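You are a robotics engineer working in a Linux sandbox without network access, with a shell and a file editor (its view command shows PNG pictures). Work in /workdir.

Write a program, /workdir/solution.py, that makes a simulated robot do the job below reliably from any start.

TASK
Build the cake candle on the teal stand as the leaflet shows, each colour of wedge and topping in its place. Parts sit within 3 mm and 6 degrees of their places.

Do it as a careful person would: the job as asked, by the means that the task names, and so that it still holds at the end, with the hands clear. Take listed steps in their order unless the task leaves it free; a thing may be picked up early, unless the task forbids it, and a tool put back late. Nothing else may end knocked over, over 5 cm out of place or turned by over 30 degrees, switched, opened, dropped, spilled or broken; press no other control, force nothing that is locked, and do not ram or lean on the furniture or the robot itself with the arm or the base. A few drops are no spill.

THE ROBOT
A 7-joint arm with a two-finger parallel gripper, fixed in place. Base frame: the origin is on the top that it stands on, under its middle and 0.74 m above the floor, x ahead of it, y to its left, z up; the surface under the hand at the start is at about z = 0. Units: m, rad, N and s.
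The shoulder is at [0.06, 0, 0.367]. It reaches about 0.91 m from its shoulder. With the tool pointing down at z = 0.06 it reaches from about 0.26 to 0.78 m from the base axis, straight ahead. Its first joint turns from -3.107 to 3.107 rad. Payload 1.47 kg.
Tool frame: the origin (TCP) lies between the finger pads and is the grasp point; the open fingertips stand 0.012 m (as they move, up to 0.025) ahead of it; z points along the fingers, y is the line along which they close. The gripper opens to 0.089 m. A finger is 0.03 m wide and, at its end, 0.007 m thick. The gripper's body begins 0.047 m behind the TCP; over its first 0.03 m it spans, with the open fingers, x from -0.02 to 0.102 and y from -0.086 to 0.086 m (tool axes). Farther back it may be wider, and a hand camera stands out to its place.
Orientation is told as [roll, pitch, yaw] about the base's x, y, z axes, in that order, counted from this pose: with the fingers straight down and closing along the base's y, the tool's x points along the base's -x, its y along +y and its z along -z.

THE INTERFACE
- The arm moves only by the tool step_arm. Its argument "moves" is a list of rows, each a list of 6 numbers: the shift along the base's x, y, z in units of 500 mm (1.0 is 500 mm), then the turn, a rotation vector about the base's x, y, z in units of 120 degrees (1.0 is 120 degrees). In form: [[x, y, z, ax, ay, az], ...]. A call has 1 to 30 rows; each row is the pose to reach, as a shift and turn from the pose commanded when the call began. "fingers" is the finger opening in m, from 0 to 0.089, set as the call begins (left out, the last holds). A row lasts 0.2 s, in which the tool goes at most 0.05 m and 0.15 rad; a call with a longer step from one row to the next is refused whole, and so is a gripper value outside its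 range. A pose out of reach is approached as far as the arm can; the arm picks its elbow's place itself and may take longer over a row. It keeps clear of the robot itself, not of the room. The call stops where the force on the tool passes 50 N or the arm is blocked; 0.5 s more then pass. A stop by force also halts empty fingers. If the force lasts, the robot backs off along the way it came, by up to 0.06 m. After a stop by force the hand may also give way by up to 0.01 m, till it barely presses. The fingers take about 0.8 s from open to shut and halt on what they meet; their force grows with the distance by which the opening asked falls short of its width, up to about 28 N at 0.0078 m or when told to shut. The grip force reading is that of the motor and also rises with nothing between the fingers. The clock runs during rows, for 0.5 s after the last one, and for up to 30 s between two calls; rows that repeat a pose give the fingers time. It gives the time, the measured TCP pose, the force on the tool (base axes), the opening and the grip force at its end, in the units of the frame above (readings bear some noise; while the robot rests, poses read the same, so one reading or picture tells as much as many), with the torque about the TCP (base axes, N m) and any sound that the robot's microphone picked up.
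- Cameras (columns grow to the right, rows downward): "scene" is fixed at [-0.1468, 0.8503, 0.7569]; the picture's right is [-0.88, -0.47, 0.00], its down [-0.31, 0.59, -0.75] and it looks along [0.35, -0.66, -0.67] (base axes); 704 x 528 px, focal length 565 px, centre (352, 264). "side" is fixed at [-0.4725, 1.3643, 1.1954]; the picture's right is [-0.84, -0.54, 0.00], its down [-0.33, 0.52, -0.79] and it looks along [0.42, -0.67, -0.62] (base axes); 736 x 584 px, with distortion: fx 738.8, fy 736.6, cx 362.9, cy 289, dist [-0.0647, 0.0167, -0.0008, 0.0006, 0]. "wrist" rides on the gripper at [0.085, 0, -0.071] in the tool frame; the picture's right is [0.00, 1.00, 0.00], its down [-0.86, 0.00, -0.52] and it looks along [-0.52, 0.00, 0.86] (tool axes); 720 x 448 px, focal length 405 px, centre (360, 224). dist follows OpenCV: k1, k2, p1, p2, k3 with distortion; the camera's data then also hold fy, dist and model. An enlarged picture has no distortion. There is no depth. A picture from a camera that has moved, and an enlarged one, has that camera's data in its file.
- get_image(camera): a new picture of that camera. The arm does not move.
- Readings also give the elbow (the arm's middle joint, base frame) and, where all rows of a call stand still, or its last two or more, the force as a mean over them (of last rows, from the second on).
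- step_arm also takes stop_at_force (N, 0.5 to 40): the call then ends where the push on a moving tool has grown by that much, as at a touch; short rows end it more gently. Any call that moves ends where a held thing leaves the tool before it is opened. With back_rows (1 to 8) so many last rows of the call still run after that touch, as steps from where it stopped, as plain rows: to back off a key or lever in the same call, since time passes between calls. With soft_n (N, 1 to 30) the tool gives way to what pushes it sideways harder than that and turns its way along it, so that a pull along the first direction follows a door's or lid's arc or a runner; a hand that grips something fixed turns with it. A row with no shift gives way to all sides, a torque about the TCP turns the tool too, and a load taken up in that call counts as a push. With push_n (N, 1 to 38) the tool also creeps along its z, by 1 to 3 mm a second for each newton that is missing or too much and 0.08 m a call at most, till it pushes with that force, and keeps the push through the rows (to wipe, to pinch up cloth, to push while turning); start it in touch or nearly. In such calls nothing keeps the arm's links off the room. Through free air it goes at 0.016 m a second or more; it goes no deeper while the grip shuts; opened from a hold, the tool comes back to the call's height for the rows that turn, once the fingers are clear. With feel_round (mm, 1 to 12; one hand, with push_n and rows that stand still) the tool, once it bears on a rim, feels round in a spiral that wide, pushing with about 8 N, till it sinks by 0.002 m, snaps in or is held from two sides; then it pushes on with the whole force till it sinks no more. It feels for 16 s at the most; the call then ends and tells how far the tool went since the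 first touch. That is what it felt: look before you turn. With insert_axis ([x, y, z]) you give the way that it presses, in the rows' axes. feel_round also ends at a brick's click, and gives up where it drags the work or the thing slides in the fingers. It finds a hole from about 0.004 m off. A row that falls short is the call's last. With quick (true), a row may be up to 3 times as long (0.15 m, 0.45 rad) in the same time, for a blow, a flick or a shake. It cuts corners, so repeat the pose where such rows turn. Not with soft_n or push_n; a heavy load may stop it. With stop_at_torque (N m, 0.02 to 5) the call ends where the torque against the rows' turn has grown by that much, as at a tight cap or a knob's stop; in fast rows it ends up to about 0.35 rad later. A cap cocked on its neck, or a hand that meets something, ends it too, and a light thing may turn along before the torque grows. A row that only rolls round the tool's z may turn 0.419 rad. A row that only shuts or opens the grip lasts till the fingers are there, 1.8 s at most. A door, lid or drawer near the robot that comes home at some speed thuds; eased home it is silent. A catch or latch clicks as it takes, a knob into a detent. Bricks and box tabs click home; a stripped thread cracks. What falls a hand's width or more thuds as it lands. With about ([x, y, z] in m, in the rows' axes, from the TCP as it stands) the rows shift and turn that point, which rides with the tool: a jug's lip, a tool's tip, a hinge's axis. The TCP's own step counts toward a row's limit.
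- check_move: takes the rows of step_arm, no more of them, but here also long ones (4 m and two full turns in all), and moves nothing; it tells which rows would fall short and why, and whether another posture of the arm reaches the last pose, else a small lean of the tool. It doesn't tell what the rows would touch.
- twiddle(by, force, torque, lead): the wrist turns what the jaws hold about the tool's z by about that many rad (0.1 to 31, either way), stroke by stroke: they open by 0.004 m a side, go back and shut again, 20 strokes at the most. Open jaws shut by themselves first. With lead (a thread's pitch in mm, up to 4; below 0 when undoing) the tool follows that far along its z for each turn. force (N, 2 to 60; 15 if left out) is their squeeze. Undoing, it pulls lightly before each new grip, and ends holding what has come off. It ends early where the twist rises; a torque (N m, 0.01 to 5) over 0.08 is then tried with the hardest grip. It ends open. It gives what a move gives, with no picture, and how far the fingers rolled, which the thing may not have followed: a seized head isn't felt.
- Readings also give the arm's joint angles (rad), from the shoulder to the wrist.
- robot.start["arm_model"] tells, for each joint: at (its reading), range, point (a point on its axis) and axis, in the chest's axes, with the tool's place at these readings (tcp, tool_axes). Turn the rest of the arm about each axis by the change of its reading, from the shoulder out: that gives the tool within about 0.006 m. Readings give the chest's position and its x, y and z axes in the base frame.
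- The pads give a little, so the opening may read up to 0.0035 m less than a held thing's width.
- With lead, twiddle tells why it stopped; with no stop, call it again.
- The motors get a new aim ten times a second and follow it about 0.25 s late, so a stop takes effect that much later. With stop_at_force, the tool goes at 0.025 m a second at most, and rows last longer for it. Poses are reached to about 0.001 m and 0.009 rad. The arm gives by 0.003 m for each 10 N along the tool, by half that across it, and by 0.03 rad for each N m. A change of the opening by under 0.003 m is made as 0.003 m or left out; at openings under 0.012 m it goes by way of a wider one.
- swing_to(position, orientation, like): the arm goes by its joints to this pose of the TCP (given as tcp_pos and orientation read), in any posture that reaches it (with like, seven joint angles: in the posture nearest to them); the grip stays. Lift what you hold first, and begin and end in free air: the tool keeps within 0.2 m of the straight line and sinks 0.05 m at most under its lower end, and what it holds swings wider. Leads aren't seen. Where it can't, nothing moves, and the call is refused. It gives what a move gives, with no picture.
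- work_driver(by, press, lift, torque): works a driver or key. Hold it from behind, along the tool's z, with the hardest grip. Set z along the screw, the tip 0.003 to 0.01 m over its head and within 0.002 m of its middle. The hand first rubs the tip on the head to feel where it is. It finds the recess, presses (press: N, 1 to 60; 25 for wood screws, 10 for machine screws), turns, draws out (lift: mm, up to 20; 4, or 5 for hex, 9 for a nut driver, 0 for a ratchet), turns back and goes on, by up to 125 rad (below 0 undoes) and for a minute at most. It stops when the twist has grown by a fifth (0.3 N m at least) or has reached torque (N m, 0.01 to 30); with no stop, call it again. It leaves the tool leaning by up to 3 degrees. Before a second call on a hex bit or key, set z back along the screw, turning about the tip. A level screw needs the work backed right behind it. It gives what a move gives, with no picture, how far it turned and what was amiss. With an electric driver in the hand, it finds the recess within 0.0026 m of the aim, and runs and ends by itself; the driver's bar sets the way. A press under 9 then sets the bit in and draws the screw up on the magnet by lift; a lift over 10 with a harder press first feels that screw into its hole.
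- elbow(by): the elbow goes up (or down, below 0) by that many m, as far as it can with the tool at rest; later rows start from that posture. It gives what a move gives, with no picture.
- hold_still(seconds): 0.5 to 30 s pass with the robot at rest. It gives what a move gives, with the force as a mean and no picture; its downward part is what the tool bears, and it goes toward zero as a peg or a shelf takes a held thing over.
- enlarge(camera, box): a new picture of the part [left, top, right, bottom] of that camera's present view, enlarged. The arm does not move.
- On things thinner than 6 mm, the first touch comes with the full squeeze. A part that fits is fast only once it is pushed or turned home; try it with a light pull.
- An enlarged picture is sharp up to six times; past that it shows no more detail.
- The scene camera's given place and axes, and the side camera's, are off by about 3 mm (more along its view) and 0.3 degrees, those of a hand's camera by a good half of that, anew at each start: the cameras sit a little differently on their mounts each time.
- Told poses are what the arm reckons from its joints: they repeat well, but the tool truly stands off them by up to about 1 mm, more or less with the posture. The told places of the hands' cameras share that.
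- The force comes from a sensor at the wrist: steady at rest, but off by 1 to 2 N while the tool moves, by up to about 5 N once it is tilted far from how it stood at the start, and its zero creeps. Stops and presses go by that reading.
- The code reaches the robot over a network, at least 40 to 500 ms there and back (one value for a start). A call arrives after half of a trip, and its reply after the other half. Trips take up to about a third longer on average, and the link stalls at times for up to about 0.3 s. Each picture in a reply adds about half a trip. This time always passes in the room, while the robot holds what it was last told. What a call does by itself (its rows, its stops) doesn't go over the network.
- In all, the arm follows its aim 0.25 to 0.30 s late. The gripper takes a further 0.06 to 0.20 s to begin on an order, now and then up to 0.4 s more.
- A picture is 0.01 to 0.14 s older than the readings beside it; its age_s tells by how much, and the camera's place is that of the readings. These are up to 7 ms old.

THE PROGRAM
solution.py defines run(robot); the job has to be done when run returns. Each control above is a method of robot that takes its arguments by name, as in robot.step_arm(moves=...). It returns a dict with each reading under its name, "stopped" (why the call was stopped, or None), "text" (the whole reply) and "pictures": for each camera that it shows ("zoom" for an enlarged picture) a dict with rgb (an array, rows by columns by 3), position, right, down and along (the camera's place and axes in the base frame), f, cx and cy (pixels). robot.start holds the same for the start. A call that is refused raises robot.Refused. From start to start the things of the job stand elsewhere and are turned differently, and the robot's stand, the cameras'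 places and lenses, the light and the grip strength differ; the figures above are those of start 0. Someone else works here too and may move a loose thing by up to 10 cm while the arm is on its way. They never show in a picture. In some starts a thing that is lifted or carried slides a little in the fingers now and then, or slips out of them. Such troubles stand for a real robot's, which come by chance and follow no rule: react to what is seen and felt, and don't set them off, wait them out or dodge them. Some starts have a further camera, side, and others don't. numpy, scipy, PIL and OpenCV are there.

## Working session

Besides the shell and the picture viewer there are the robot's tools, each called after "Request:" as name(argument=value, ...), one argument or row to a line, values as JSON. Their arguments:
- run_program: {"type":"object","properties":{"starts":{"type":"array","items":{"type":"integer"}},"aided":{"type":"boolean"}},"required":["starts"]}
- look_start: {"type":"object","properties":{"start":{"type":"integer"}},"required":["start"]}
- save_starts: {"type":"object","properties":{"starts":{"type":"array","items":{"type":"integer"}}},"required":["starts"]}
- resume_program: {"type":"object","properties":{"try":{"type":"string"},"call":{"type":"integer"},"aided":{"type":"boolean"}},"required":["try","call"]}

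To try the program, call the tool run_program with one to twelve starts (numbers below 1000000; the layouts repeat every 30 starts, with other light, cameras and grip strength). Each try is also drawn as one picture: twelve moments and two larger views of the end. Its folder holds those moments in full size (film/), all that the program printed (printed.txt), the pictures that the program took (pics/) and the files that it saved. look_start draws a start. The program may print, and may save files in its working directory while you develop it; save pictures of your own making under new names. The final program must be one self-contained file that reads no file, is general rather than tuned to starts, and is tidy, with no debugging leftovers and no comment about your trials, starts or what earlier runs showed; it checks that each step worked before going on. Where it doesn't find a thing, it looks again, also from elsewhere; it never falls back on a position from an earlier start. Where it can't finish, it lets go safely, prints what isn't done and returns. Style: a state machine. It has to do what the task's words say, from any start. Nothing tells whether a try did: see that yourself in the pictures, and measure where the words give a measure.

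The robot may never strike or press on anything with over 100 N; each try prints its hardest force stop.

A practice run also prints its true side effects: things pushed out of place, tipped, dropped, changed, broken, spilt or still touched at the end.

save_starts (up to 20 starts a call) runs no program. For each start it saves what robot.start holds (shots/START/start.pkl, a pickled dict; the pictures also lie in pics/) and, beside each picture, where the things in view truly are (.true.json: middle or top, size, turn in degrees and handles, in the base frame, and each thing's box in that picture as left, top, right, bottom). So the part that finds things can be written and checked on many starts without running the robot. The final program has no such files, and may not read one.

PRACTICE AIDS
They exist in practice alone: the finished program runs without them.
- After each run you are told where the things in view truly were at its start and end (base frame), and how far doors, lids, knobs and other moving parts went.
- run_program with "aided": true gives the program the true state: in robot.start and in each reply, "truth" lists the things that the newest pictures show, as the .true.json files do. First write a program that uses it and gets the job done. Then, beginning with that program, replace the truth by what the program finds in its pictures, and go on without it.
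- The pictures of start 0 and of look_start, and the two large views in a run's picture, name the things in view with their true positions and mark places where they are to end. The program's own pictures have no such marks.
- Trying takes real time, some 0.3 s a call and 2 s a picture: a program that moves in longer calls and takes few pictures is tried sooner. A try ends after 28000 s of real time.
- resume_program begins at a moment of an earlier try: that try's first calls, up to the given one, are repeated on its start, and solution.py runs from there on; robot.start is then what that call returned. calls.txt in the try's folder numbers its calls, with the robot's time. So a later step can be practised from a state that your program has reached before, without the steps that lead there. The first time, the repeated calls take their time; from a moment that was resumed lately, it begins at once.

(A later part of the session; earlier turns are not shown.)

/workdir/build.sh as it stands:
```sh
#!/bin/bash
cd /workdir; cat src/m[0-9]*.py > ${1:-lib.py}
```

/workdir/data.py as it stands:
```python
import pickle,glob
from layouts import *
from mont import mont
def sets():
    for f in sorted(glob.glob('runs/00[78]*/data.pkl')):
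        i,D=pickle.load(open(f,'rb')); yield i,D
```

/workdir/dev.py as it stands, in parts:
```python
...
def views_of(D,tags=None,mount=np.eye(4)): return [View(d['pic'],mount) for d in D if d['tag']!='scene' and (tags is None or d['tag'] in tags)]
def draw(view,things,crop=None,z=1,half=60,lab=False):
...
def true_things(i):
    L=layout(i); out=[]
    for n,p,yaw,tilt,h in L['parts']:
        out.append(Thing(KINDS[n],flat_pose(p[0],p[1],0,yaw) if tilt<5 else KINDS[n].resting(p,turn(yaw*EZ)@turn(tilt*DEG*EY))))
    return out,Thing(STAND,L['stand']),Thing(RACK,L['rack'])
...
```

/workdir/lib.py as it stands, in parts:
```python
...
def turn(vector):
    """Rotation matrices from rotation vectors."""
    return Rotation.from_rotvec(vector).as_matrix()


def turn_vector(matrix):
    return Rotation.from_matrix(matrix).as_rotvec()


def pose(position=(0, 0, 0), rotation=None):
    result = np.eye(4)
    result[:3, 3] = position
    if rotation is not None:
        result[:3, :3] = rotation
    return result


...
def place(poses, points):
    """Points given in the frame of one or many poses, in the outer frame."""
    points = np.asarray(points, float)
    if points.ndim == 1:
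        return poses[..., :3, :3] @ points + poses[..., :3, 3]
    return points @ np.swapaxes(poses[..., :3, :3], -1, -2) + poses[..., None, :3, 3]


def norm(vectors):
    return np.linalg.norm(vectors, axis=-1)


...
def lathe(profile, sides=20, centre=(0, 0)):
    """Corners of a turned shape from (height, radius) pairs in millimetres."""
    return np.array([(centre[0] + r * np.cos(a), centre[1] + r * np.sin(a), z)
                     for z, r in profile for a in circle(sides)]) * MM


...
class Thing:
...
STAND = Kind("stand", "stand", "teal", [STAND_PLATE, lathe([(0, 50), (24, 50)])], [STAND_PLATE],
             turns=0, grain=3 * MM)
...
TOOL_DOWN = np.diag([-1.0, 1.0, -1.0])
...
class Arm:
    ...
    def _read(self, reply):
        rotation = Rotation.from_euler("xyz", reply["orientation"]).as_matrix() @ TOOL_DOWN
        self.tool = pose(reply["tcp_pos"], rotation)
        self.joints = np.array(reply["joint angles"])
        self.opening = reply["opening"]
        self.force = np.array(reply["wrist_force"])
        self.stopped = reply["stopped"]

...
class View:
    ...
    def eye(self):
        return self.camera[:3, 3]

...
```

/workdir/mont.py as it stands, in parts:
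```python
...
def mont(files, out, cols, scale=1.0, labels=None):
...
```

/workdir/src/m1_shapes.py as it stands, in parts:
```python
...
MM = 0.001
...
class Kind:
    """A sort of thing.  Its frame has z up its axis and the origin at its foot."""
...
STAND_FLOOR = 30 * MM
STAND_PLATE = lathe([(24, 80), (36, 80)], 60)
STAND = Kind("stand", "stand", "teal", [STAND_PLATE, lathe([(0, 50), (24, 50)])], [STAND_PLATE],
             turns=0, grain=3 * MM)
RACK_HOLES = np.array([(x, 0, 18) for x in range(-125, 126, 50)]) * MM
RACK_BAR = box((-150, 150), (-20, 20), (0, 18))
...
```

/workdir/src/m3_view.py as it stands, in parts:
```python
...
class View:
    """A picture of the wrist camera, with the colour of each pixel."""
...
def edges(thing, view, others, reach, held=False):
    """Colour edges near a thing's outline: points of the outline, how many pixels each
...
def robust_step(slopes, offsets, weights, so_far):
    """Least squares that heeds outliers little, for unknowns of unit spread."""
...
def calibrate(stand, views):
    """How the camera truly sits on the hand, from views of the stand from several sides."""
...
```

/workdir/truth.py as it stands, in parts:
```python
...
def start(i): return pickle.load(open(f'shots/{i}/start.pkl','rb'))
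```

View /workdir/tmp/a.png

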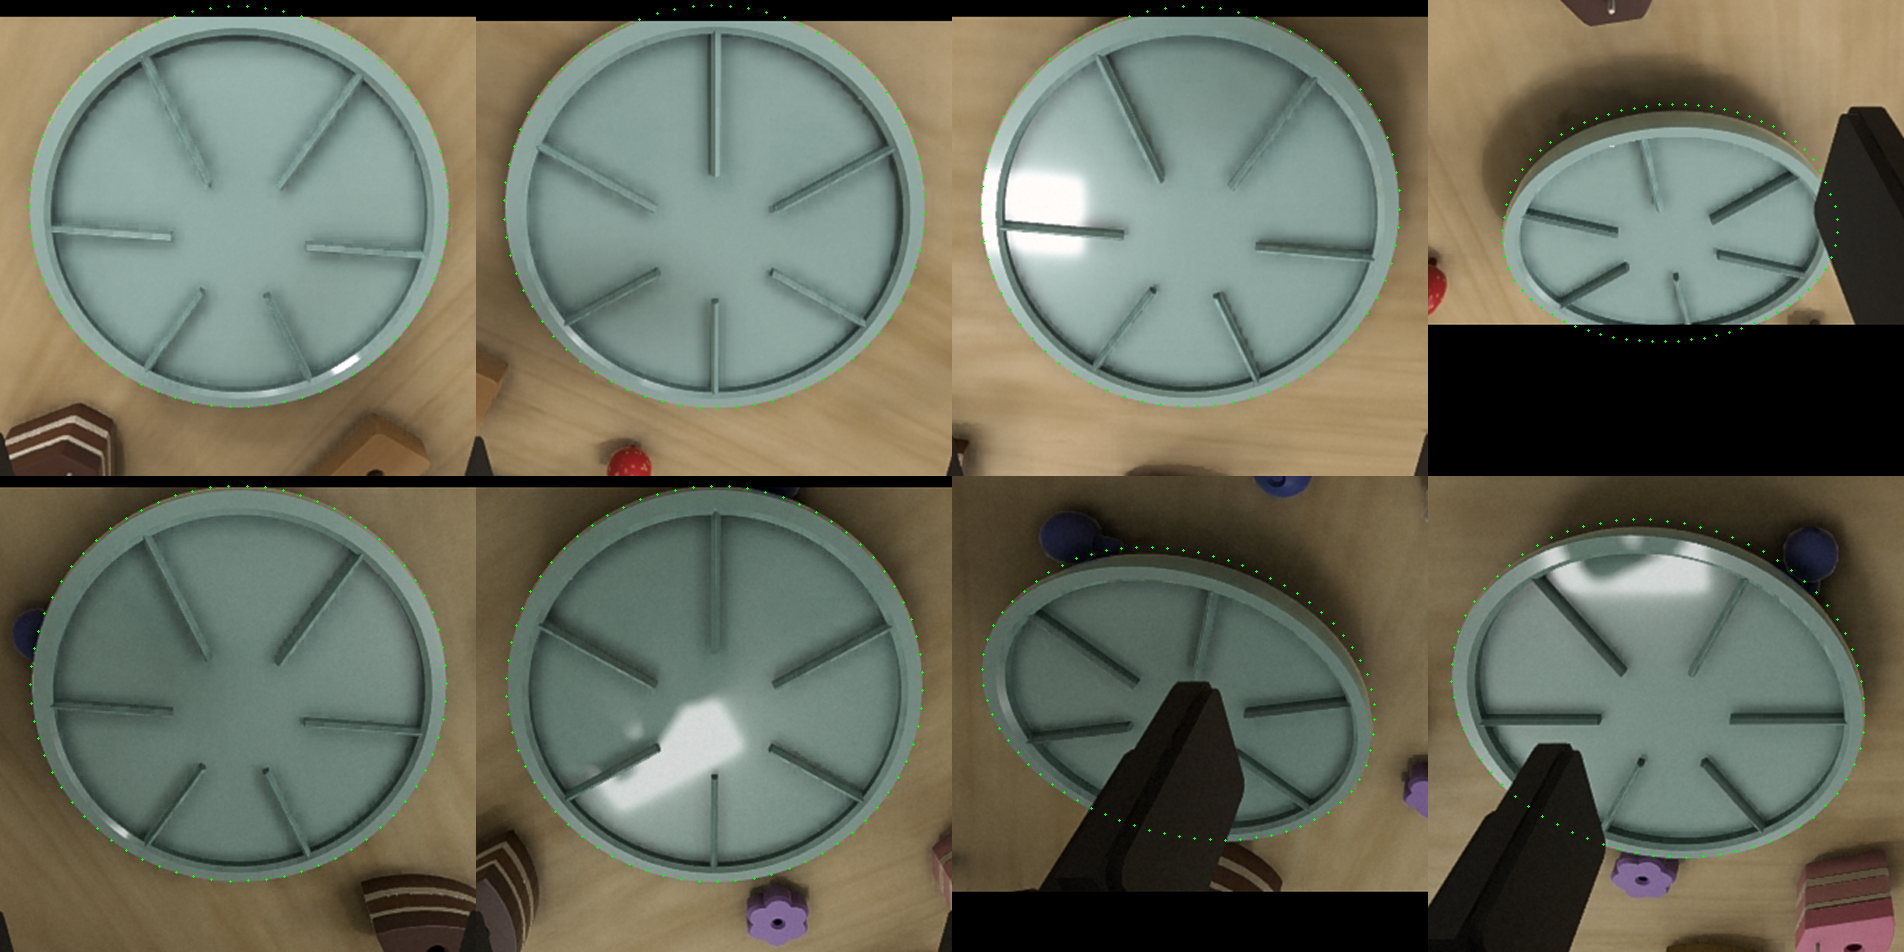

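```bash
cd /workdir && cat > tmp/a.py <<'E'
import sys; sys.path.insert(0,'.')
from dev import *
SETS=[(i,views_of(D,['survey','stand'])) for i,D in sets()]
for Rr,z in((80,36),(79.5,36),(79.5,35),(79,36),(80,35),(79.3,37)):
  STAND.painted=[lathe([(z,Rr)],90)]; M=[];RS=[];E=[];Q=[]
  for i,V in SETS:
    P,S,R=true_things(i); f0=S.frame
    for v in V: v.camera=v.told
    m=calibrate(S,V); m=calibrate(S,V) if 0 else m
    res=[]
    for v in V:
        p,sl,o,c=edges(S,v,(),2)
        if len(p)>110:
            st,_=robust_step(np.c_[sl[:,:2]*.001,norm(sl)*.001]*10,o,c,np.zeros(3)); res.append((st*10).round(1).tolist()); RS.append(np.r_[st*10,v.eye[2]>.4]); Q.append(np.median(np.abs(o)))
    M.append(np.r_[m[:3,3],turn_vector(m[:3,:3])]*1e3); E.append((S.frame-f0)[:3,3]*1e3)
    if (Rr,z)==(79.5,36): print(i,E[-1].round(1),M[-1].round(1),res)
  RS=np.array(RS); M=np.array(M)
  print(Rr,z,'mount',M.mean(0).round(1),M.std(0).round(1),'pos',np.std(E,0).round(2),'far',np.median(RS[RS[:,3]>0],0).round(2),np.median(abs(RS[RS[:,3]>0]),0).round(2),'near',np.median(abs(RS[RS[:,3]==0]),0).round(2),np.mean(Q).round(3))
E
python3 tmp/a.py
```

```text
80 36 mount [-0.4 -0.2 -1.3  0.  -0.   0.3] [0.4 0.8 1.  1.4 1.1 0.7] pos [0.89 0.75 0.07] far [ 0.07  0.14 -0.19  1.  ] [0.2  0.24 0.19 1.  ] near [0.11 0.13 0.1  0.  ] 0.468
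1 [-0.7 -0.2  0.1] [-0.4 -1.3 -1.6 -1.9  1.3  1.3] [[-0.2, 0.0, -0.1], [-0.2, -0.1, -0.1], [-0.9, 0.7, 0.0], [-0.9, -0.1, 0.2], [0.3, -0.0, 0.1], [0.4, -0.0, -0.0], [-0.4, -0.3, 0.1]]
5 [0.2 0.2 0. ] [-0.7  0.2 -0.4 -0.8 -1.2  0.5] [[0.1, 0.1, -0.1], [-0.1, 0.5, 0.1], [0.1, -0.0, -0.0], [-0.0, -0.2, 0.0], [-0.1, 0.0, -0.1]]
7 [-0.2  0.3 -0. ] [ 0.6 -1.3 -2.  -0.   1.2  0.1] [[-0.2, -0.0, 0.0], [-0.5, 0.8, 0.1], [0.0, -0.3, 0.0], [0.1, 0.0, -0.0], [-0.0, 0.1, -0.1]]
10 [-0.4 -1.1  0.1] [-0.7  0.1  0.6 -0.9  1.4 -0.5] [[0.1, -0.8, -0.0], [-0.0, 0.3, 0.1], [-0.4, 0.1, 0.2], [0.2, -0.3, 0.2], [-0.1, 0.1, 0.0], [-0.1, 0.1, -0.1]]
14 [ 1.9 -0.3 -0.1] [-0.5 -0.4 -0.6  1.2 -0.   0.1] [[0.2, 0.3, 0.2], [0.4, 0.4, -0.1], [0.8, 0.4, -0.7], [0.8, 0.1, 0.3], [0.0, 0.0, -0.2], [-0.0, 0.2, -0.1], [-0.3, -0.4, -0.2]]
16 [0.  0.3 0. ] [-0.7  0.9  1.6  0.7 -1.1 -1.4] [[0.4, 0.2, 0.1], [0.1, -0.1, 0.3], [0.1, -0.1, 0.4], [-0.2, 0.2, 0.1], [-0.0, -0.1, 0.1], [0.0, -0.1, -0.1]]
18 [-1.1  0.4 -0.1] [ 0.1 -0.9 -0.5  2.4  0.4  0.8] [[-0.1, -0.2, 0.0], [-0.2, 0.1, 0.3], [0.0, 0.1, -0.1], [0.0, 0.1, -0.0], [0.0, -0.0, -0.1]]
19 [ 0.4 -0.5  0.1] [-0.  -0.7 -0.8 -1.8  0.4  0.9] [[0.0, 0.2, -0.1], [0.2, -0.1, 0.3], [-0.1, -0.3, 0.0], [0.1, -0.0, 0.0], [-0.1, 0.1, -0.1]]
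24 [-1.1 -0.7 -0.1] [ 0.4 -0.  -0.3  0.4  1.2 -0.6] [[0.2, -0.4, -0.4], [-0.0, 0.1, -0.7], [-0.2, 0.3, -0.3], [-1.6, 2.1, 0.2], [-0.3, 0.7, -0.6], [-0.9, 0.5, -0.5], [-0.6, 0.0, -0.2], [0.1, -0.2, -0.2]]
79.5 36 mount [-0.2 -0.4 -0.4 -0.1  0.4  0.1] [0.5 0.7 1.  1.3 1.  0.8] pos [0.86 0.52 0.08] far [-0.04  0.12  0.04  1.  ] [0.22 0.19 0.15 1.  ] near [0.08 0.08 0.06 0.  ] 0.498
79.5 35 mount [-0.2 -0.7  0.  -0.6  0.3  0.3] [0.5 0.8 1.  1.3 0.9 0.7] pos [0.91 0.54 0.12] far [-0.05  0.11  0.05  1.  ] [0.35 0.2  0.2  1.  ] near [0.11 0.1  0.07 0.  ] 0.531
79 36 mount [-0.2 -0.5  0.3 -0.3  0.4  0.2] [0.5 0.7 1.1 1.2 1.  0.7] pos [1.04 0.48 0.11] far [-0.22  0.19  0.33  1.  ] [0.31 0.31 0.44 1.  ] near [0.08 0.06 0.1  0.  ] 0.575
80 35 mount [-0.2 -0.6 -0.7 -0.1  0.2  0.3] [0.4 0.8 1.  1.3 1.  0.7] pos [0.77 0.64 0.08] far [-0.08  0.23 -0.14  1.  ] [0.29 0.3  0.25 1.  ] near [0.12 0.11 0.07 0.  ] 0.506
79.3 37 mount [-0.3 -0.2 -0.6  0.2  0.4  0. ] [0.4 0.8 1.  1.2 0.9 0.9] pos [0.85 0.47 0.07] far [-0.02  0.02  0.09  1.  ] [0.29 0.24 0.2  1.  ] near [0.1  0.11 0.07 0.  ] 0.509
```

```bash
cd /workdir && python3 - <<'E'
s=open('src/m1_shapes.py').read()
s=s.replace('''STAND_PLATE = lathe([(24, 80), (36, 80)], 60)
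STAND = Kind("stand", "stand", "teal", [STAND_PLATE, lathe([(0, 50), (24, 50)])], [STAND_PLATE],
             turns=0, grain=3 * MM)''','''STAND = Kind("stand", "stand", "teal",
             [lathe([(25, 80), (36, 80)], 60), lathe([(0, 50), (25, 50)])],
             [lathe([(36, 79.7)], 90)], turns=0, grain=3 * MM)''')
open('src/m1_shapes.py','w').write(s)
E
./build.sh; cat > tmp/a.py <<'E'
import sys; sys.path.insert(0,'.')
from dev import *
O=[];MT={}
for i,D in sets():
    P,S,R=true_things(i); V=views_of(D,['survey','stand']); m=calibrate(S,V); m=MT[i]=calibrate(S,V)
    d=[d for d in D if d['tag']=='stand'][1]; g=d['pic']['rgb'][...,1].astype(float)
    # finger tips: open; average over all pictures with min filter
    G=np.median([d['pic']['rgb'][...,1].astype(float) for d in D if d['tag'] not in('scene','cal')],0)
    def cross(p):
        lo,hi=p[-3:].mean(),p[:3].mean(); return ((p-lo)/(hi-lo)).sum()-.5
    row=lambda c:280+cross(G[280:308,c-3:c+4].mean(1))
    cl=np.mean([235-cross(G[r,200:236][::-1]) for r in range(325,345)]); cr=np.mean([485+cross(G[r,485:521]) for r in range(325,345)])
    cl0=int(round((cl+cr)/2)); r=(row(cl0-181)+row(cl0+181))/2; 
    out=[]
    for mm in(np.eye(4),m):
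        v=View(d['pic'],mm); v.camera=np.linalg.inv(d['tool'])@v.camera
        ray=lambda u:(np.array(u)-v.centre)/v.focal@v.camera[:3,:2].T+v.camera[:3,2]
        a=ray([(cl+cr)/2,r]); p=v.eye+a*(0.012-v.eye[2])/a[2]; out+=list(p[:2]*1e3)
    O.append(out); print(i,round(cl,1),round(cr,1),round(r,1),np.round(out,2))
print(np.mean(O,0).round(2),np.std(O,0).round(2))
pickle.dump(MT,open('tmp/mounts.pkl','wb'))
E
python3 tmp/a.py
```

```text
1 204.7 517.8 297.7 [11.97  0.52 12.89  0.19]
5 205.8 510.5 290.8 [13.36 -0.03 12.72 -0.89]
7 209.1 510.5 296.6 [12.01  0.27 13.21  0.96]
10 198.3 515.8 292.6 [12.87 -0.6  12.52 -1.17]/workdir/tmp/a.py:10: RuntimeWarning: divide by zero encountered in divide
  lo,hi=p[-3:].mean(),p[:3].mean(); return ((p-lo)/(hi-lo)).sum()-.5
numpy/_core/_methods.py:51: RuntimeWarning: invalid value encountered in reduce
  return umr_sum(a, axis, dtype, out, keepdims, initial, where)
Traceback (most recent call last):
  File "/workdir/tmp/a.py", line 13, in <module>
    cl0=int(round((cl+cr)/2)); r=(row(cl0-181)+row(cl0+181))/2;
            ~~~~~^^^^^^^^^^^
ValueError: cannot convert float NaN to integer
```

```bash
cd /workdir && cat > tmp/a.py <<'E'
import sys; sys.path.insert(0,'.')
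from dev import *
def tip(w): L=.0547; return .0255-L+np.sqrt(L*L-((w-.017)/2)**2)
ims=[]
for i,D in sets():
    if i not in(19,): continue
    for d in D[:3]:
        v=View(d['pic'],np.eye(4)); w=d['opening']; print(w,v.focal)
        v.rgb=(255*(v.rgb/255.)**.55).astype(np.uint8)
        out=[(sx*(12+4*np.cos(a)),-4+4*np.sin(a)) for sx in(1,-1) for a in np.linspace(0,np.pi/2,4)]+[(16,-40),(-16,-40)]
        T=[]
        for s in(1,-1):
            pc=np.array([(x,s*y,z) for x,z in out for y in(0,7)])*MM+[0,s*w/2,tip(w)]
            T.append(Thing(Kind('','','black',[pc],[pc]),d['tool']))
        im=draw(v,T,z=3)[750:,300:1860]; ims.append(im)
mont(ims,'tmp/a.png',1)
E
python3 tmp/a.py
```

```text
0.0888 405.2
0.0475 405.2
0.0196 405.2
```

View /workdir/tmp/a.png

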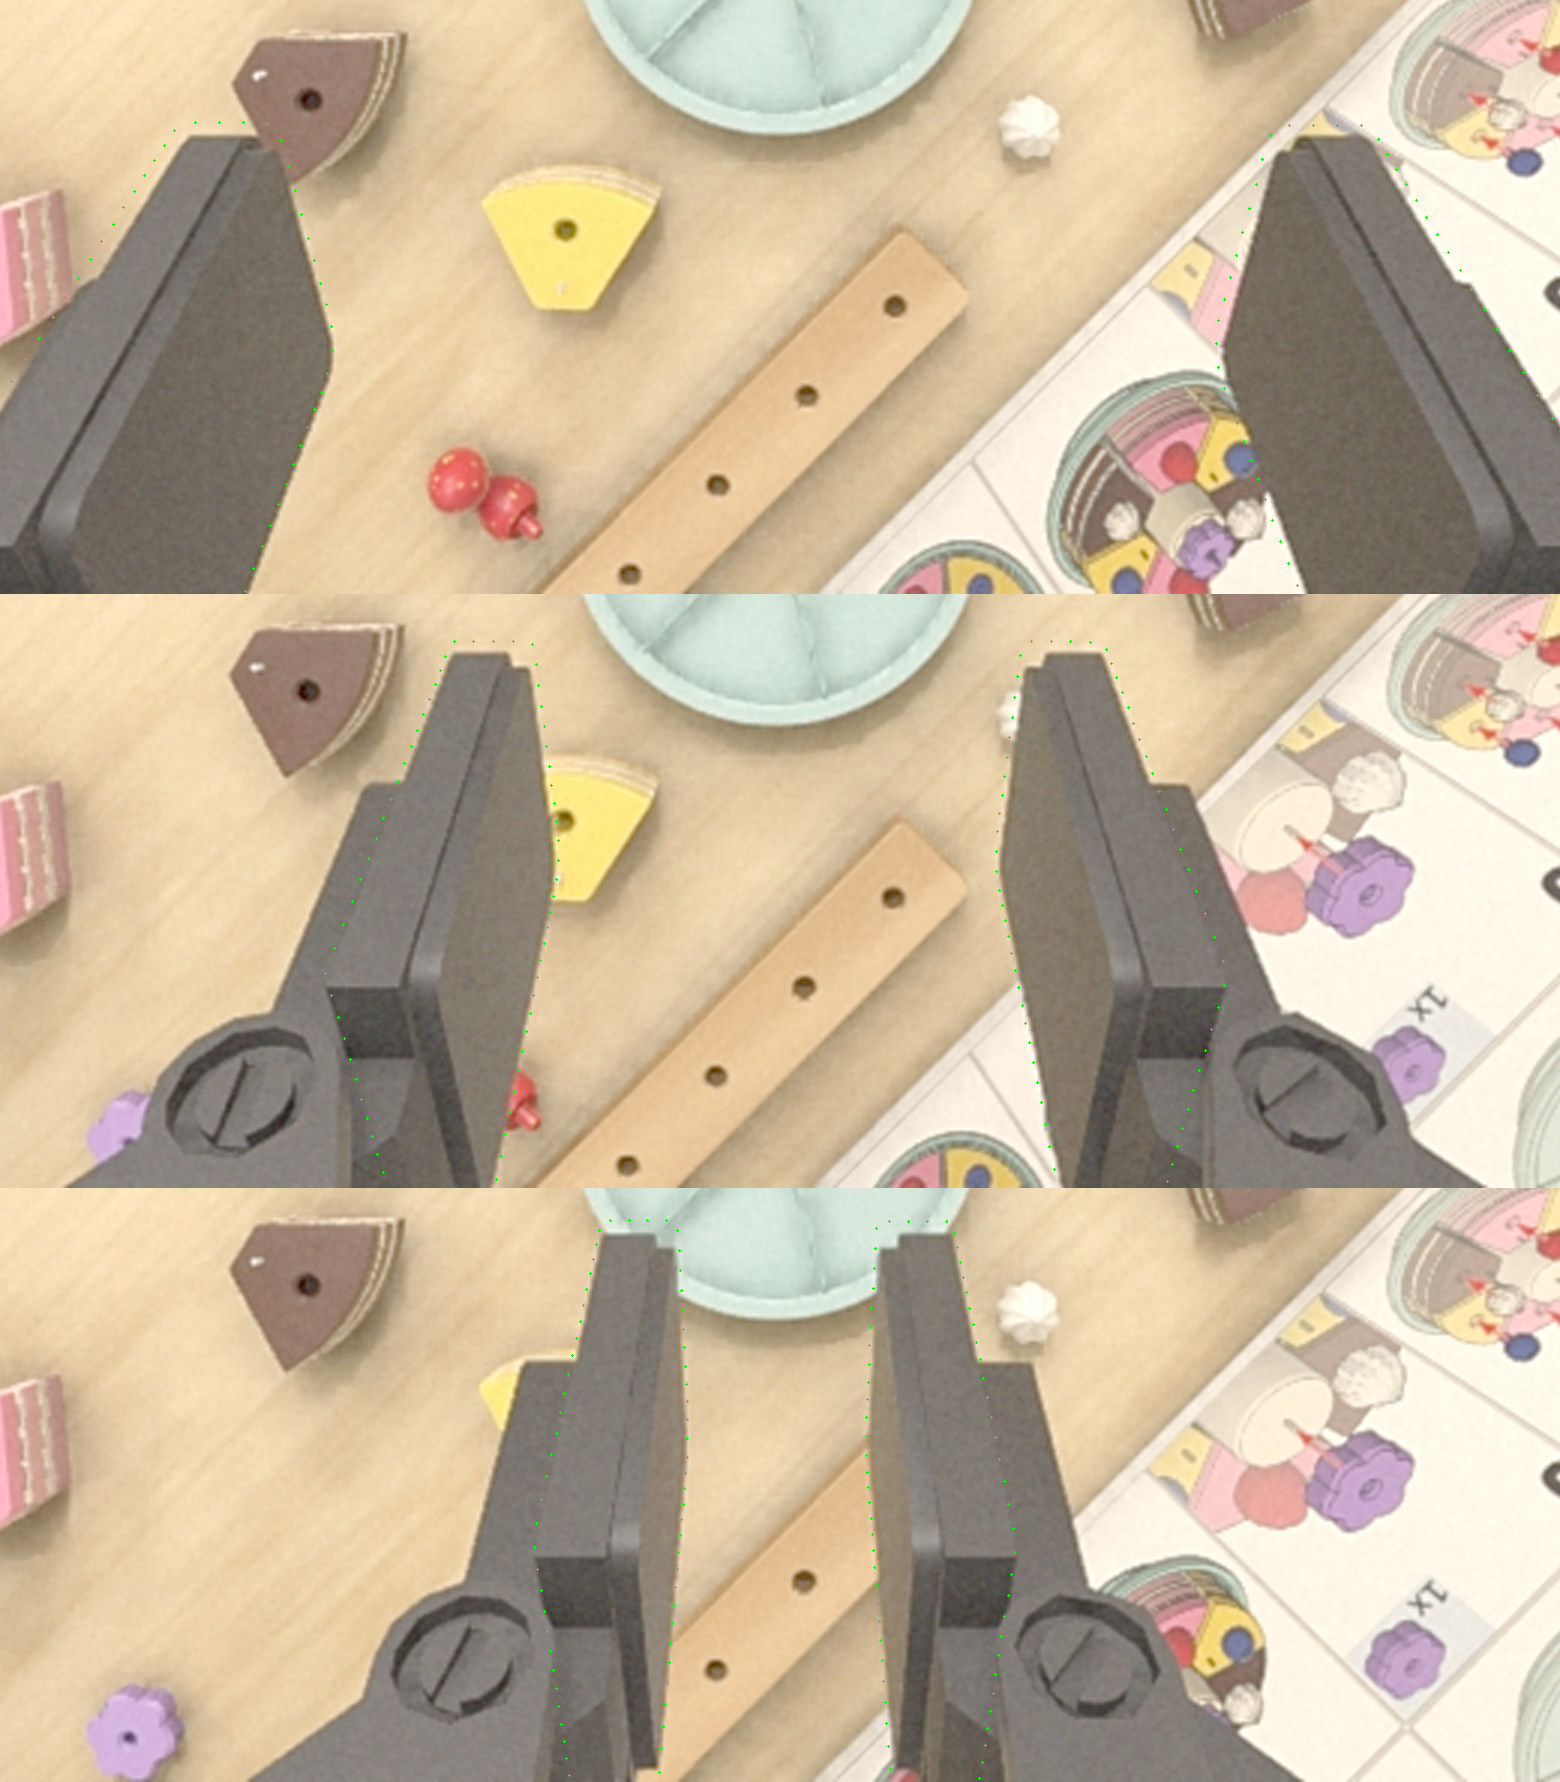

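```bash
cd /workdir && cat > tmp/a.py <<'E'
import sys; sys.path.insert(0,'.')
from dev import *
from scipy.optimize import minimize
def tip(w): L=.0547; return .0255-L+np.sqrt(L*L-((w-.017)/2)**2)
def slab(half,end,r,ys,side,w):
    out=[(sx*(half-r+r*np.cos(a)),end-r+r*np.sin(a)) for sx in(1,-1) for a in np.linspace(0,np.pi/2,4)]+[(half,-40),(-half,-40)]
    return np.array([(x,side*y,z) for x,z in out for y in ys])*MM+[0,side*w/2,tip(w)]
def fingers(p,w,tool):
    T=[]
    for s in(1,-1):
        pcs=[slab(p[0],p[1],p[2],(p[7],p[3]),s,w),slab(p[4],p[5],p[6],(p[8],p[7]),s,w),slab(8.5,p[9],p[10],(7,13.5),s,w)]
        T.append(Thing(Kind('','','black',pcs,pcs),tool))
    return T
obs=[]
for i in range(30):
    st=start(i); tool=pose(st['tcp_pos'],Rotation.from_euler('xyz',st['orientation']).as_matrix()@TOOL_DOWN)
    obs.append((i,[(View(st['pictures']['wrist'],np.eye(4)),st['opening'],tool)]))
for i,D in sets(): obs.append((100+i,[(View(d['pic'],np.eye(4)),d['opening'],d['tool']) for d in D[:3]]))
def cal(p,O,its=(8,4,3,2)):
    sp=np.array([1.5]*3+[3]*3)*MM; am=np.zeros(6)
    for v,w,tool in O: v.camera=v.told
    for reach in its:
        B=[]
        for v,w,tool in O:
            for t in fingers(p,w,tool):
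                pts,sl,o,c=edges(t,v,(),reach,True); c=c*(place(np.linalg.inv(tool),pts)[:,2]>tip(w)-.03)
                B.append((-np.hstack([sl@v.told[:3,:3],np.cross(pts-v.eye,sl)@v.told[:3,:3]])*sp,o,.1*c))
        A=[np.concatenate(c) for c in zip(*B)]; st,tr=robust_step(*A,am); am+=st
        m=pose((am*sp)[:3],turn((am*sp)[3:]))
        for v,w,tool in O: v.camera=v.told@m
    return m,tr.sum()/A[2].sum()
p=np.array([15,-.5,3,7,14,-1.5,3,2,0,-8,1.])
def resid(p,O,P0=None):
    out=[]
    for v,w,tool in O:
        for t in fingers(p,w,tool):
            pts,sl,o,c=edges(t,v,(),2,True); c=c*(place(np.linalg.inv(tool),pts)[:,2]>tip(w)-.03); out.append((c*np.log(1+(o/.5)**2)).sum()/max(c.sum(),1))
    return np.mean(out)
for it in range(4):
    M=[cal(p,O) for i,O in obs]; X=np.array([np.r_[m[:3,3],turn_vector(m[:3,:3])] for m,q in M]); mean=X.mean(0)
    print(it,p.round(2),'mean',(mean*1e3).round(2),'std',(X.std(0)*1e3).round(2),np.mean([q for m,q in M]).round(3))
    if it==3: break
    corr=np.linalg.inv(pose(mean[:3],turn(mean[3:])))
    for i,O in obs:
        for v,w,tool in O: v.camera=v.camera@corr
    sub=obs[-9:]+obs[:6]
    for k in range(len(p)):
        c=[]
        for d in(-.6,-.3,0,.3,.6):
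            q=p.copy(); q[k]+=d*(2 if k in(2,6,10) else 1); q[10]=max(q[10],0); c.append((np.mean([resid(q,O) for i,O in sub]),k,d,q))
        p=min(c,key=lambda x:x[0])[3]
MT=pickle.load(open('tmp/mounts.pkl','rb')) if 0 else {}
for (i,D),(m,q) in zip(sets(),M[30:]):
    P,S,R=true_things(i); V=views_of(D,['survey','stand']); m2=calibrate(S,V)
    pt=np.array([0,.025,.115]); print(i,(place(m,pt)-pt).round(5)*1e3,(place(m2,pt)-pt).round(5)*1e3,round(q,2))
ims=[]
for v,w,tool in obs[-2][1]:
    v.rgb=(255*(v.rgb/255.)**.55).astype(np.uint8); ims.append(draw(v,fingers(p,w,tool),z=3)[750:,300:1860])
mont(ims,'tmp/a.png',1,.8)
E
time python3 tmp/a.py
```

```text
0 [15.  -0.5  3.   7.  14.  -1.5  3.   2.   0.  -8.   1. ] mean [-0.25  0.14  0.23 -0.04 -0.14  0.02] std [0.87 0.87 1.15 0.35 0.44 0.32] 0.641
1 [15.3 -0.5  3.   7.6 13.4 -1.5  1.8  2.6  0.  -7.7  1. ] mean [-0.19  0.07  0.09  0.07 -0.1  -0.02] std [0.85 0.87 1.12 0.36 0.44 0.28] 0.596
2 [15.3 -0.2  3.   8.2 13.7 -1.5  1.8  2.9  0.  -7.7  0.4] mean [-0.22 -0.15  0.15  0.12 -0.12 -0.  ] std [0.76 0.77 1.04 0.34 0.42 0.26] 0.651
3 [15.3 -0.5  3.   8.2 14.  -1.8  1.8  2.9  0.  -7.7  0.4] mean [-0.23  0.05  0.09  0.03 -0.13 -0.03] std [0.81 0.78 0.99 0.33 0.45 0.32] 0.671
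1 [-0.02 -1.15 -1.35] [-0.34 -1.1  -2.  ] 0.73
5 [-1.36  0.56 -0.21] [-0.86  0.39 -0.83] 0.7
7 [ 0.51 -1.1  -1.62] [ 0.68 -1.31 -2.35] 0.75
10 [ 0.06 -0.04  1.41] [-0.55  0.28  0.24] 0.65
14 [ 1.58 -0.38  2.13] [-0.53 -0.57 -0.56] 0.7
16 [-1.21  1.42  2.32] [-0.78  0.93  1.2 ] 0.55
18 [-0.35 -1.09  0.73] [ 0.07 -1.12 -0.81] 0.79
19 [-0.03 -0.71 -0.29] [-0.01 -0.46 -1.24] 0.73
24 [1.89 0.42 1.01] [ 0.51 -0.09 -0.18] 0.67
real	0m29.632s
user	0m30.290s
sys	0m0.611s
```

View /workdir/tmp/a.png

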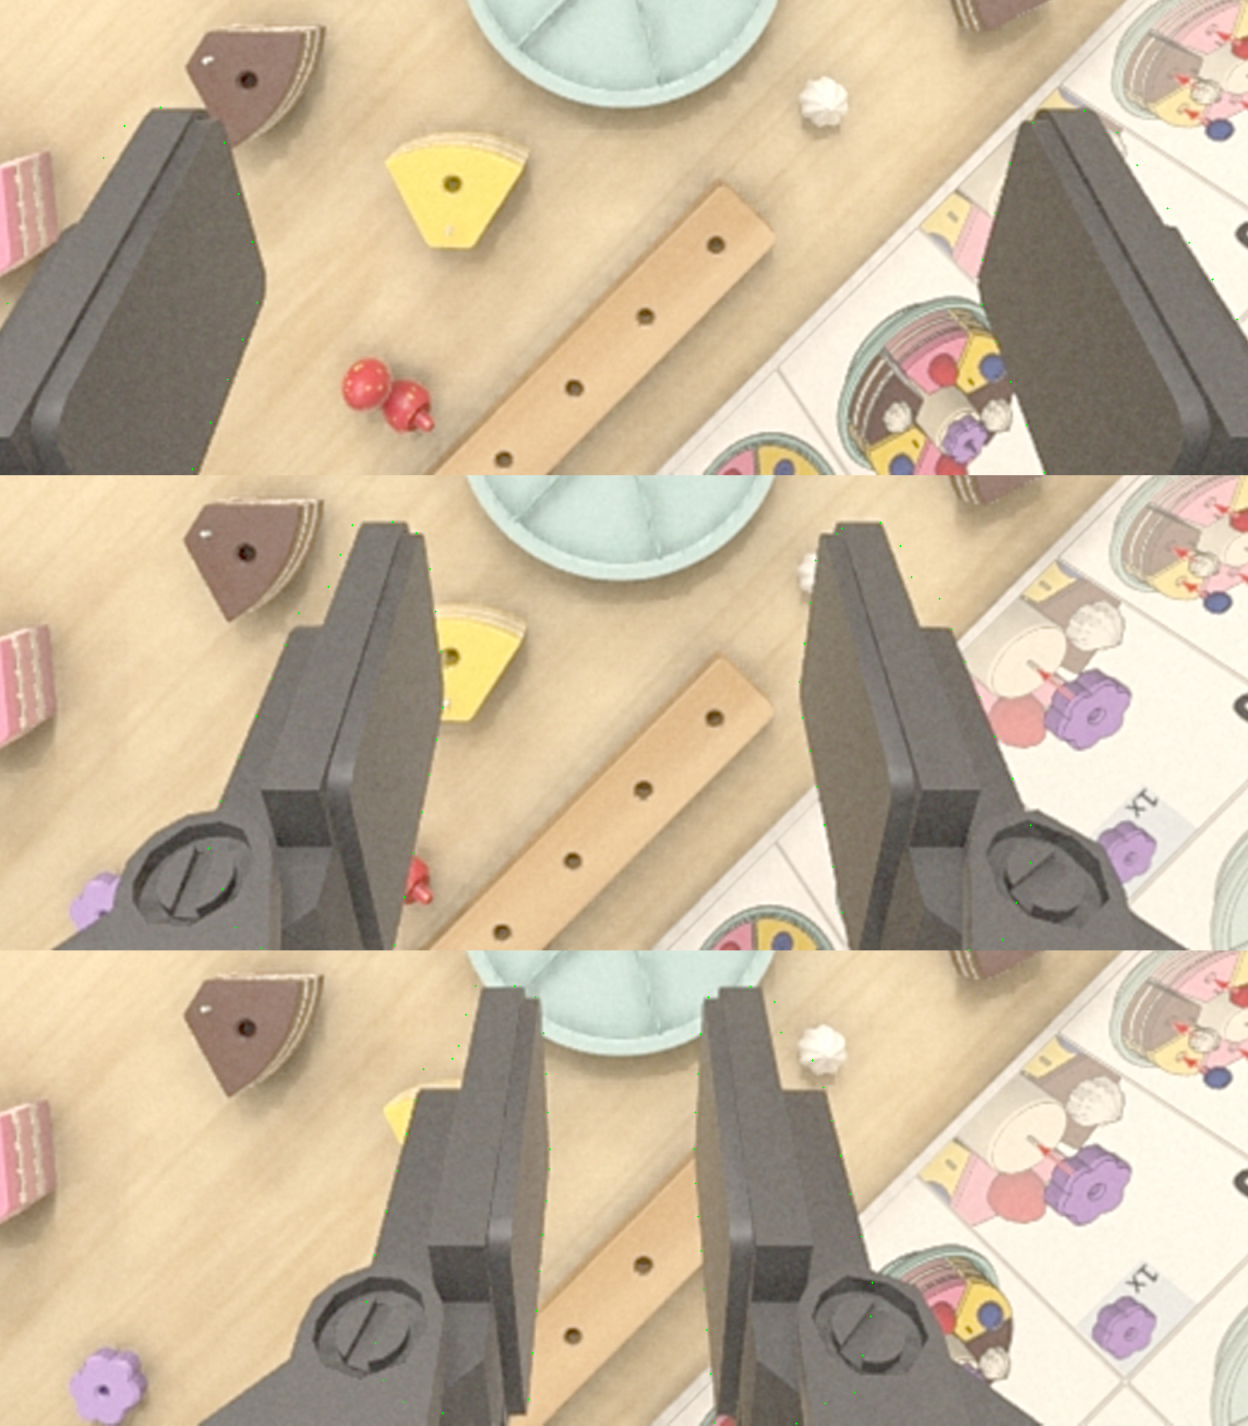

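```bash
cd /workdir && python3 - <<'E'
s=open('tmp/a.py').read()
s=s.replace("c=c*(place(np.linalg.inv(tool),pts)[:,2]>tip(w)-.03); out.append((c*np.log(1+(o/.5)**2)).sum()/max(c.sum(),1))","k=(place(np.linalg.inv(tool),pts)[:,2]>tip(w)-.03); out.append((c*np.log(1+(o/.5)**2)+(1-c)*3)[k].mean())")
s=s.replace("(-.6,-.3,0,.3,.6)","np.array((-.6,-.3,0,.3,.6))/(1+it//2)").replace("range(4):\n    M","range(6):\n    M").replace("it==3","it==5").replace("(7,13.5)","(5,p[11])").replace("-8,1.])","-8,1.,13])")
open('fingercal.py','w').write(s)
E
python3 fingercal.py
```

```text
  File "/workdir/fingercal.py", line 49
    for d innp.array((-.6,-.3,0,.3,.6))/(1+it//2):
          ^^^^
SyntaxError: invalid syntax
```

View /workdir/tmp/a.png

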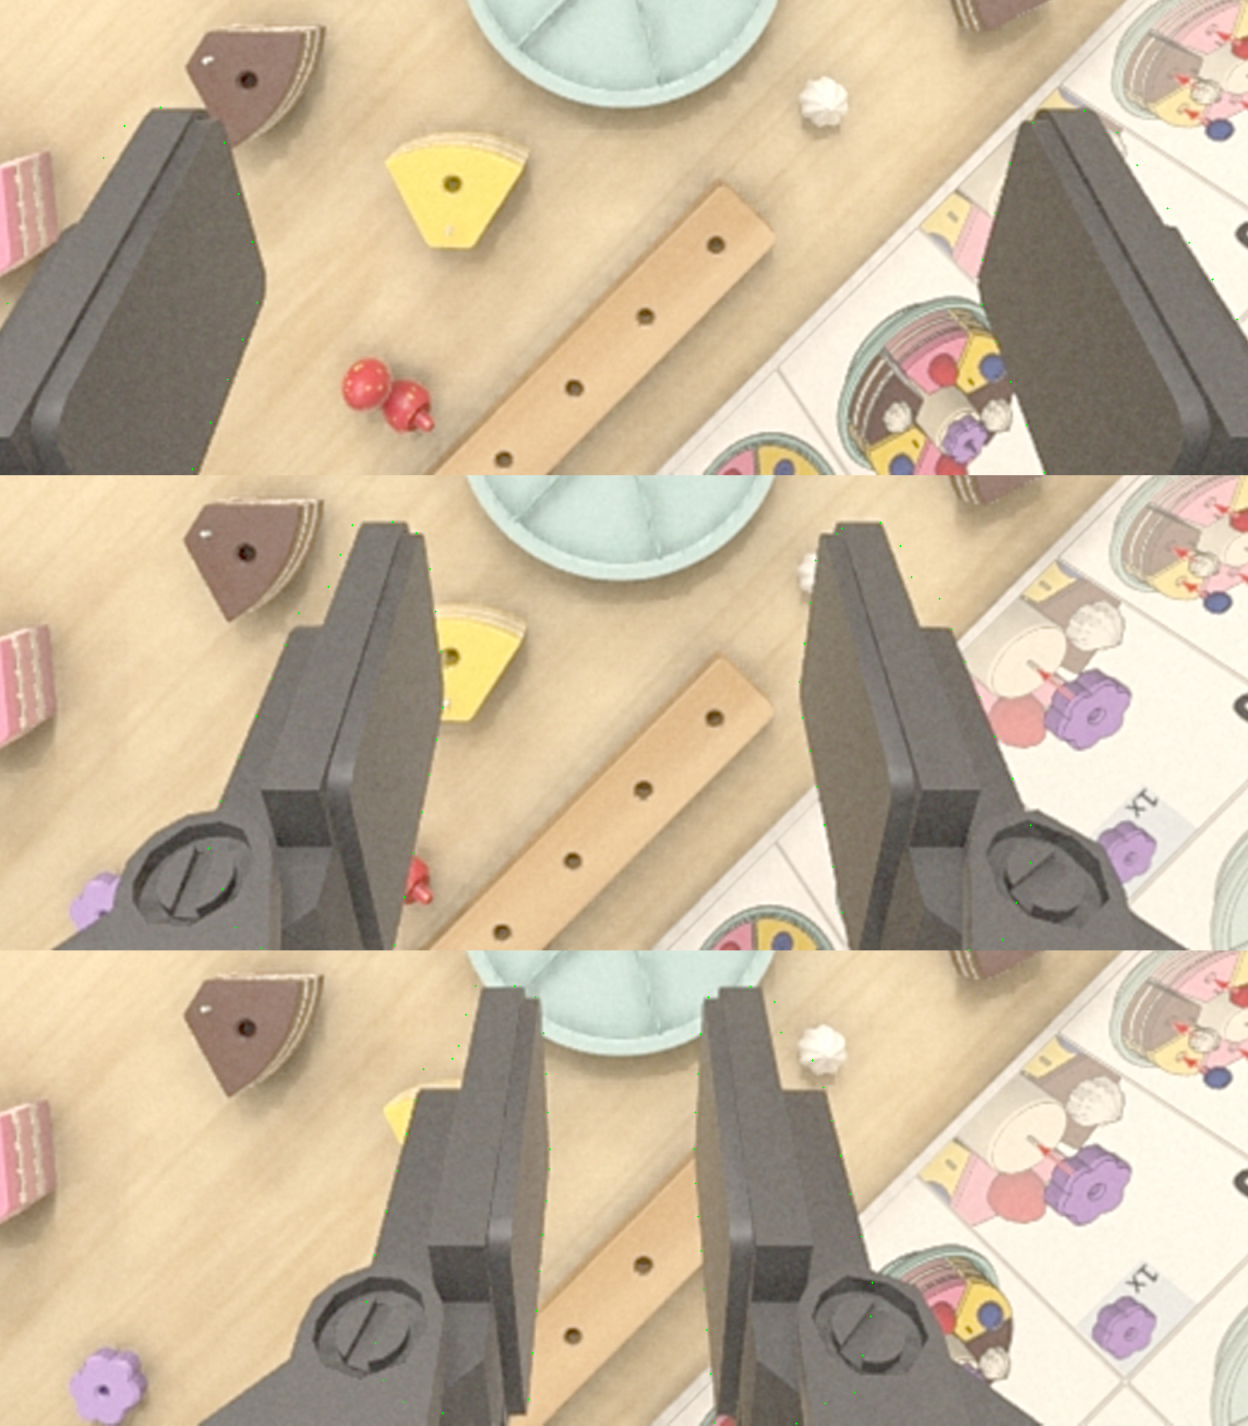

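```bash
cd /workdir && sed -i 's/for d innp/for d in np/' fingercal.py && python3 fingercal.py
```

```text
0 [15.  -0.5  3.   7.  14.  -1.5  3.   2.   0.  -8.   1.  13. ] mean [-0.21  0.42  0.54 -0.1  -0.12  0.  ] std [0.85 0.93 1.19 0.43 0.44 0.45] 0.617
1 [15.6 -0.5  3.   7.3 14.  -1.5  2.4  2.   0.  -8.6  1.6 13.6] mean [-0.2  -0.01  0.29  0.07 -0.11  0.04] std [0.87 0.91 1.15 0.39 0.47 0.43] 0.743
2 [15.6 -0.5  3.   7.3 14.  -1.5  1.8  2.   0.  -9.2  2.2 13.6] mean [-0.21 -0.02  0.26  0.07 -0.13  0.03] std [0.88 0.95 1.22 0.42 0.47 0.47] 0.749
3 [15.6  -0.5   3.    7.3  13.85 -1.65  1.5   2.    0.15 -9.5   2.8  13.75] mean [-0.21 -0.01  0.05  0.01 -0.13 -0.03] std [0.85 0.91 1.12 0.4  0.48 0.48] 0.679
4 [15.75 -0.65  3.    7.3  13.85 -1.5   1.5   2.15  0.15 -9.35  3.4  13.75] mean [-0.21 -0.05  0.02  0.05 -0.12  0.01] std [0.84 0.93 1.14 0.41 0.47 0.46] 0.702
5 [15.75 -0.65  3.    7.3  13.85 -1.6   1.5   2.15  0.15 -9.25  3.6  13.75] mean [-0.2  -0.03 -0.    0.04 -0.12  0.  ] std [0.85 0.92 1.15 0.41 0.47 0.5 ] 0.706
1 [-0.01 -1.41 -1.86] [-0.34 -1.1  -2.  ] 0.69
5 [-1.36  0.33 -0.46] [-0.86  0.39 -0.83] 0.65
7 [ 0.55 -1.38 -2.12] [ 0.68 -1.31 -2.35] 0.7
10 [ 0.07 -0.46  0.86] [-0.55  0.28  0.24] 0.75
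14 [ 1.61 -0.72  1.68] [-0.53 -0.57 -0.56] 0.71
16 [-1.18  1.14  2.22] [-0.78  0.93  1.2 ] 0.71
18 [-0.35 -1.37  0.32] [ 0.07 -1.12 -0.81] 0.72
19 [-0.06 -1.09 -1.02] [-0.01 -0.46 -1.24] 0.7
24 [1.92 0.14 0.71] [ 0.51 -0.09 -0.18] 0.74
```

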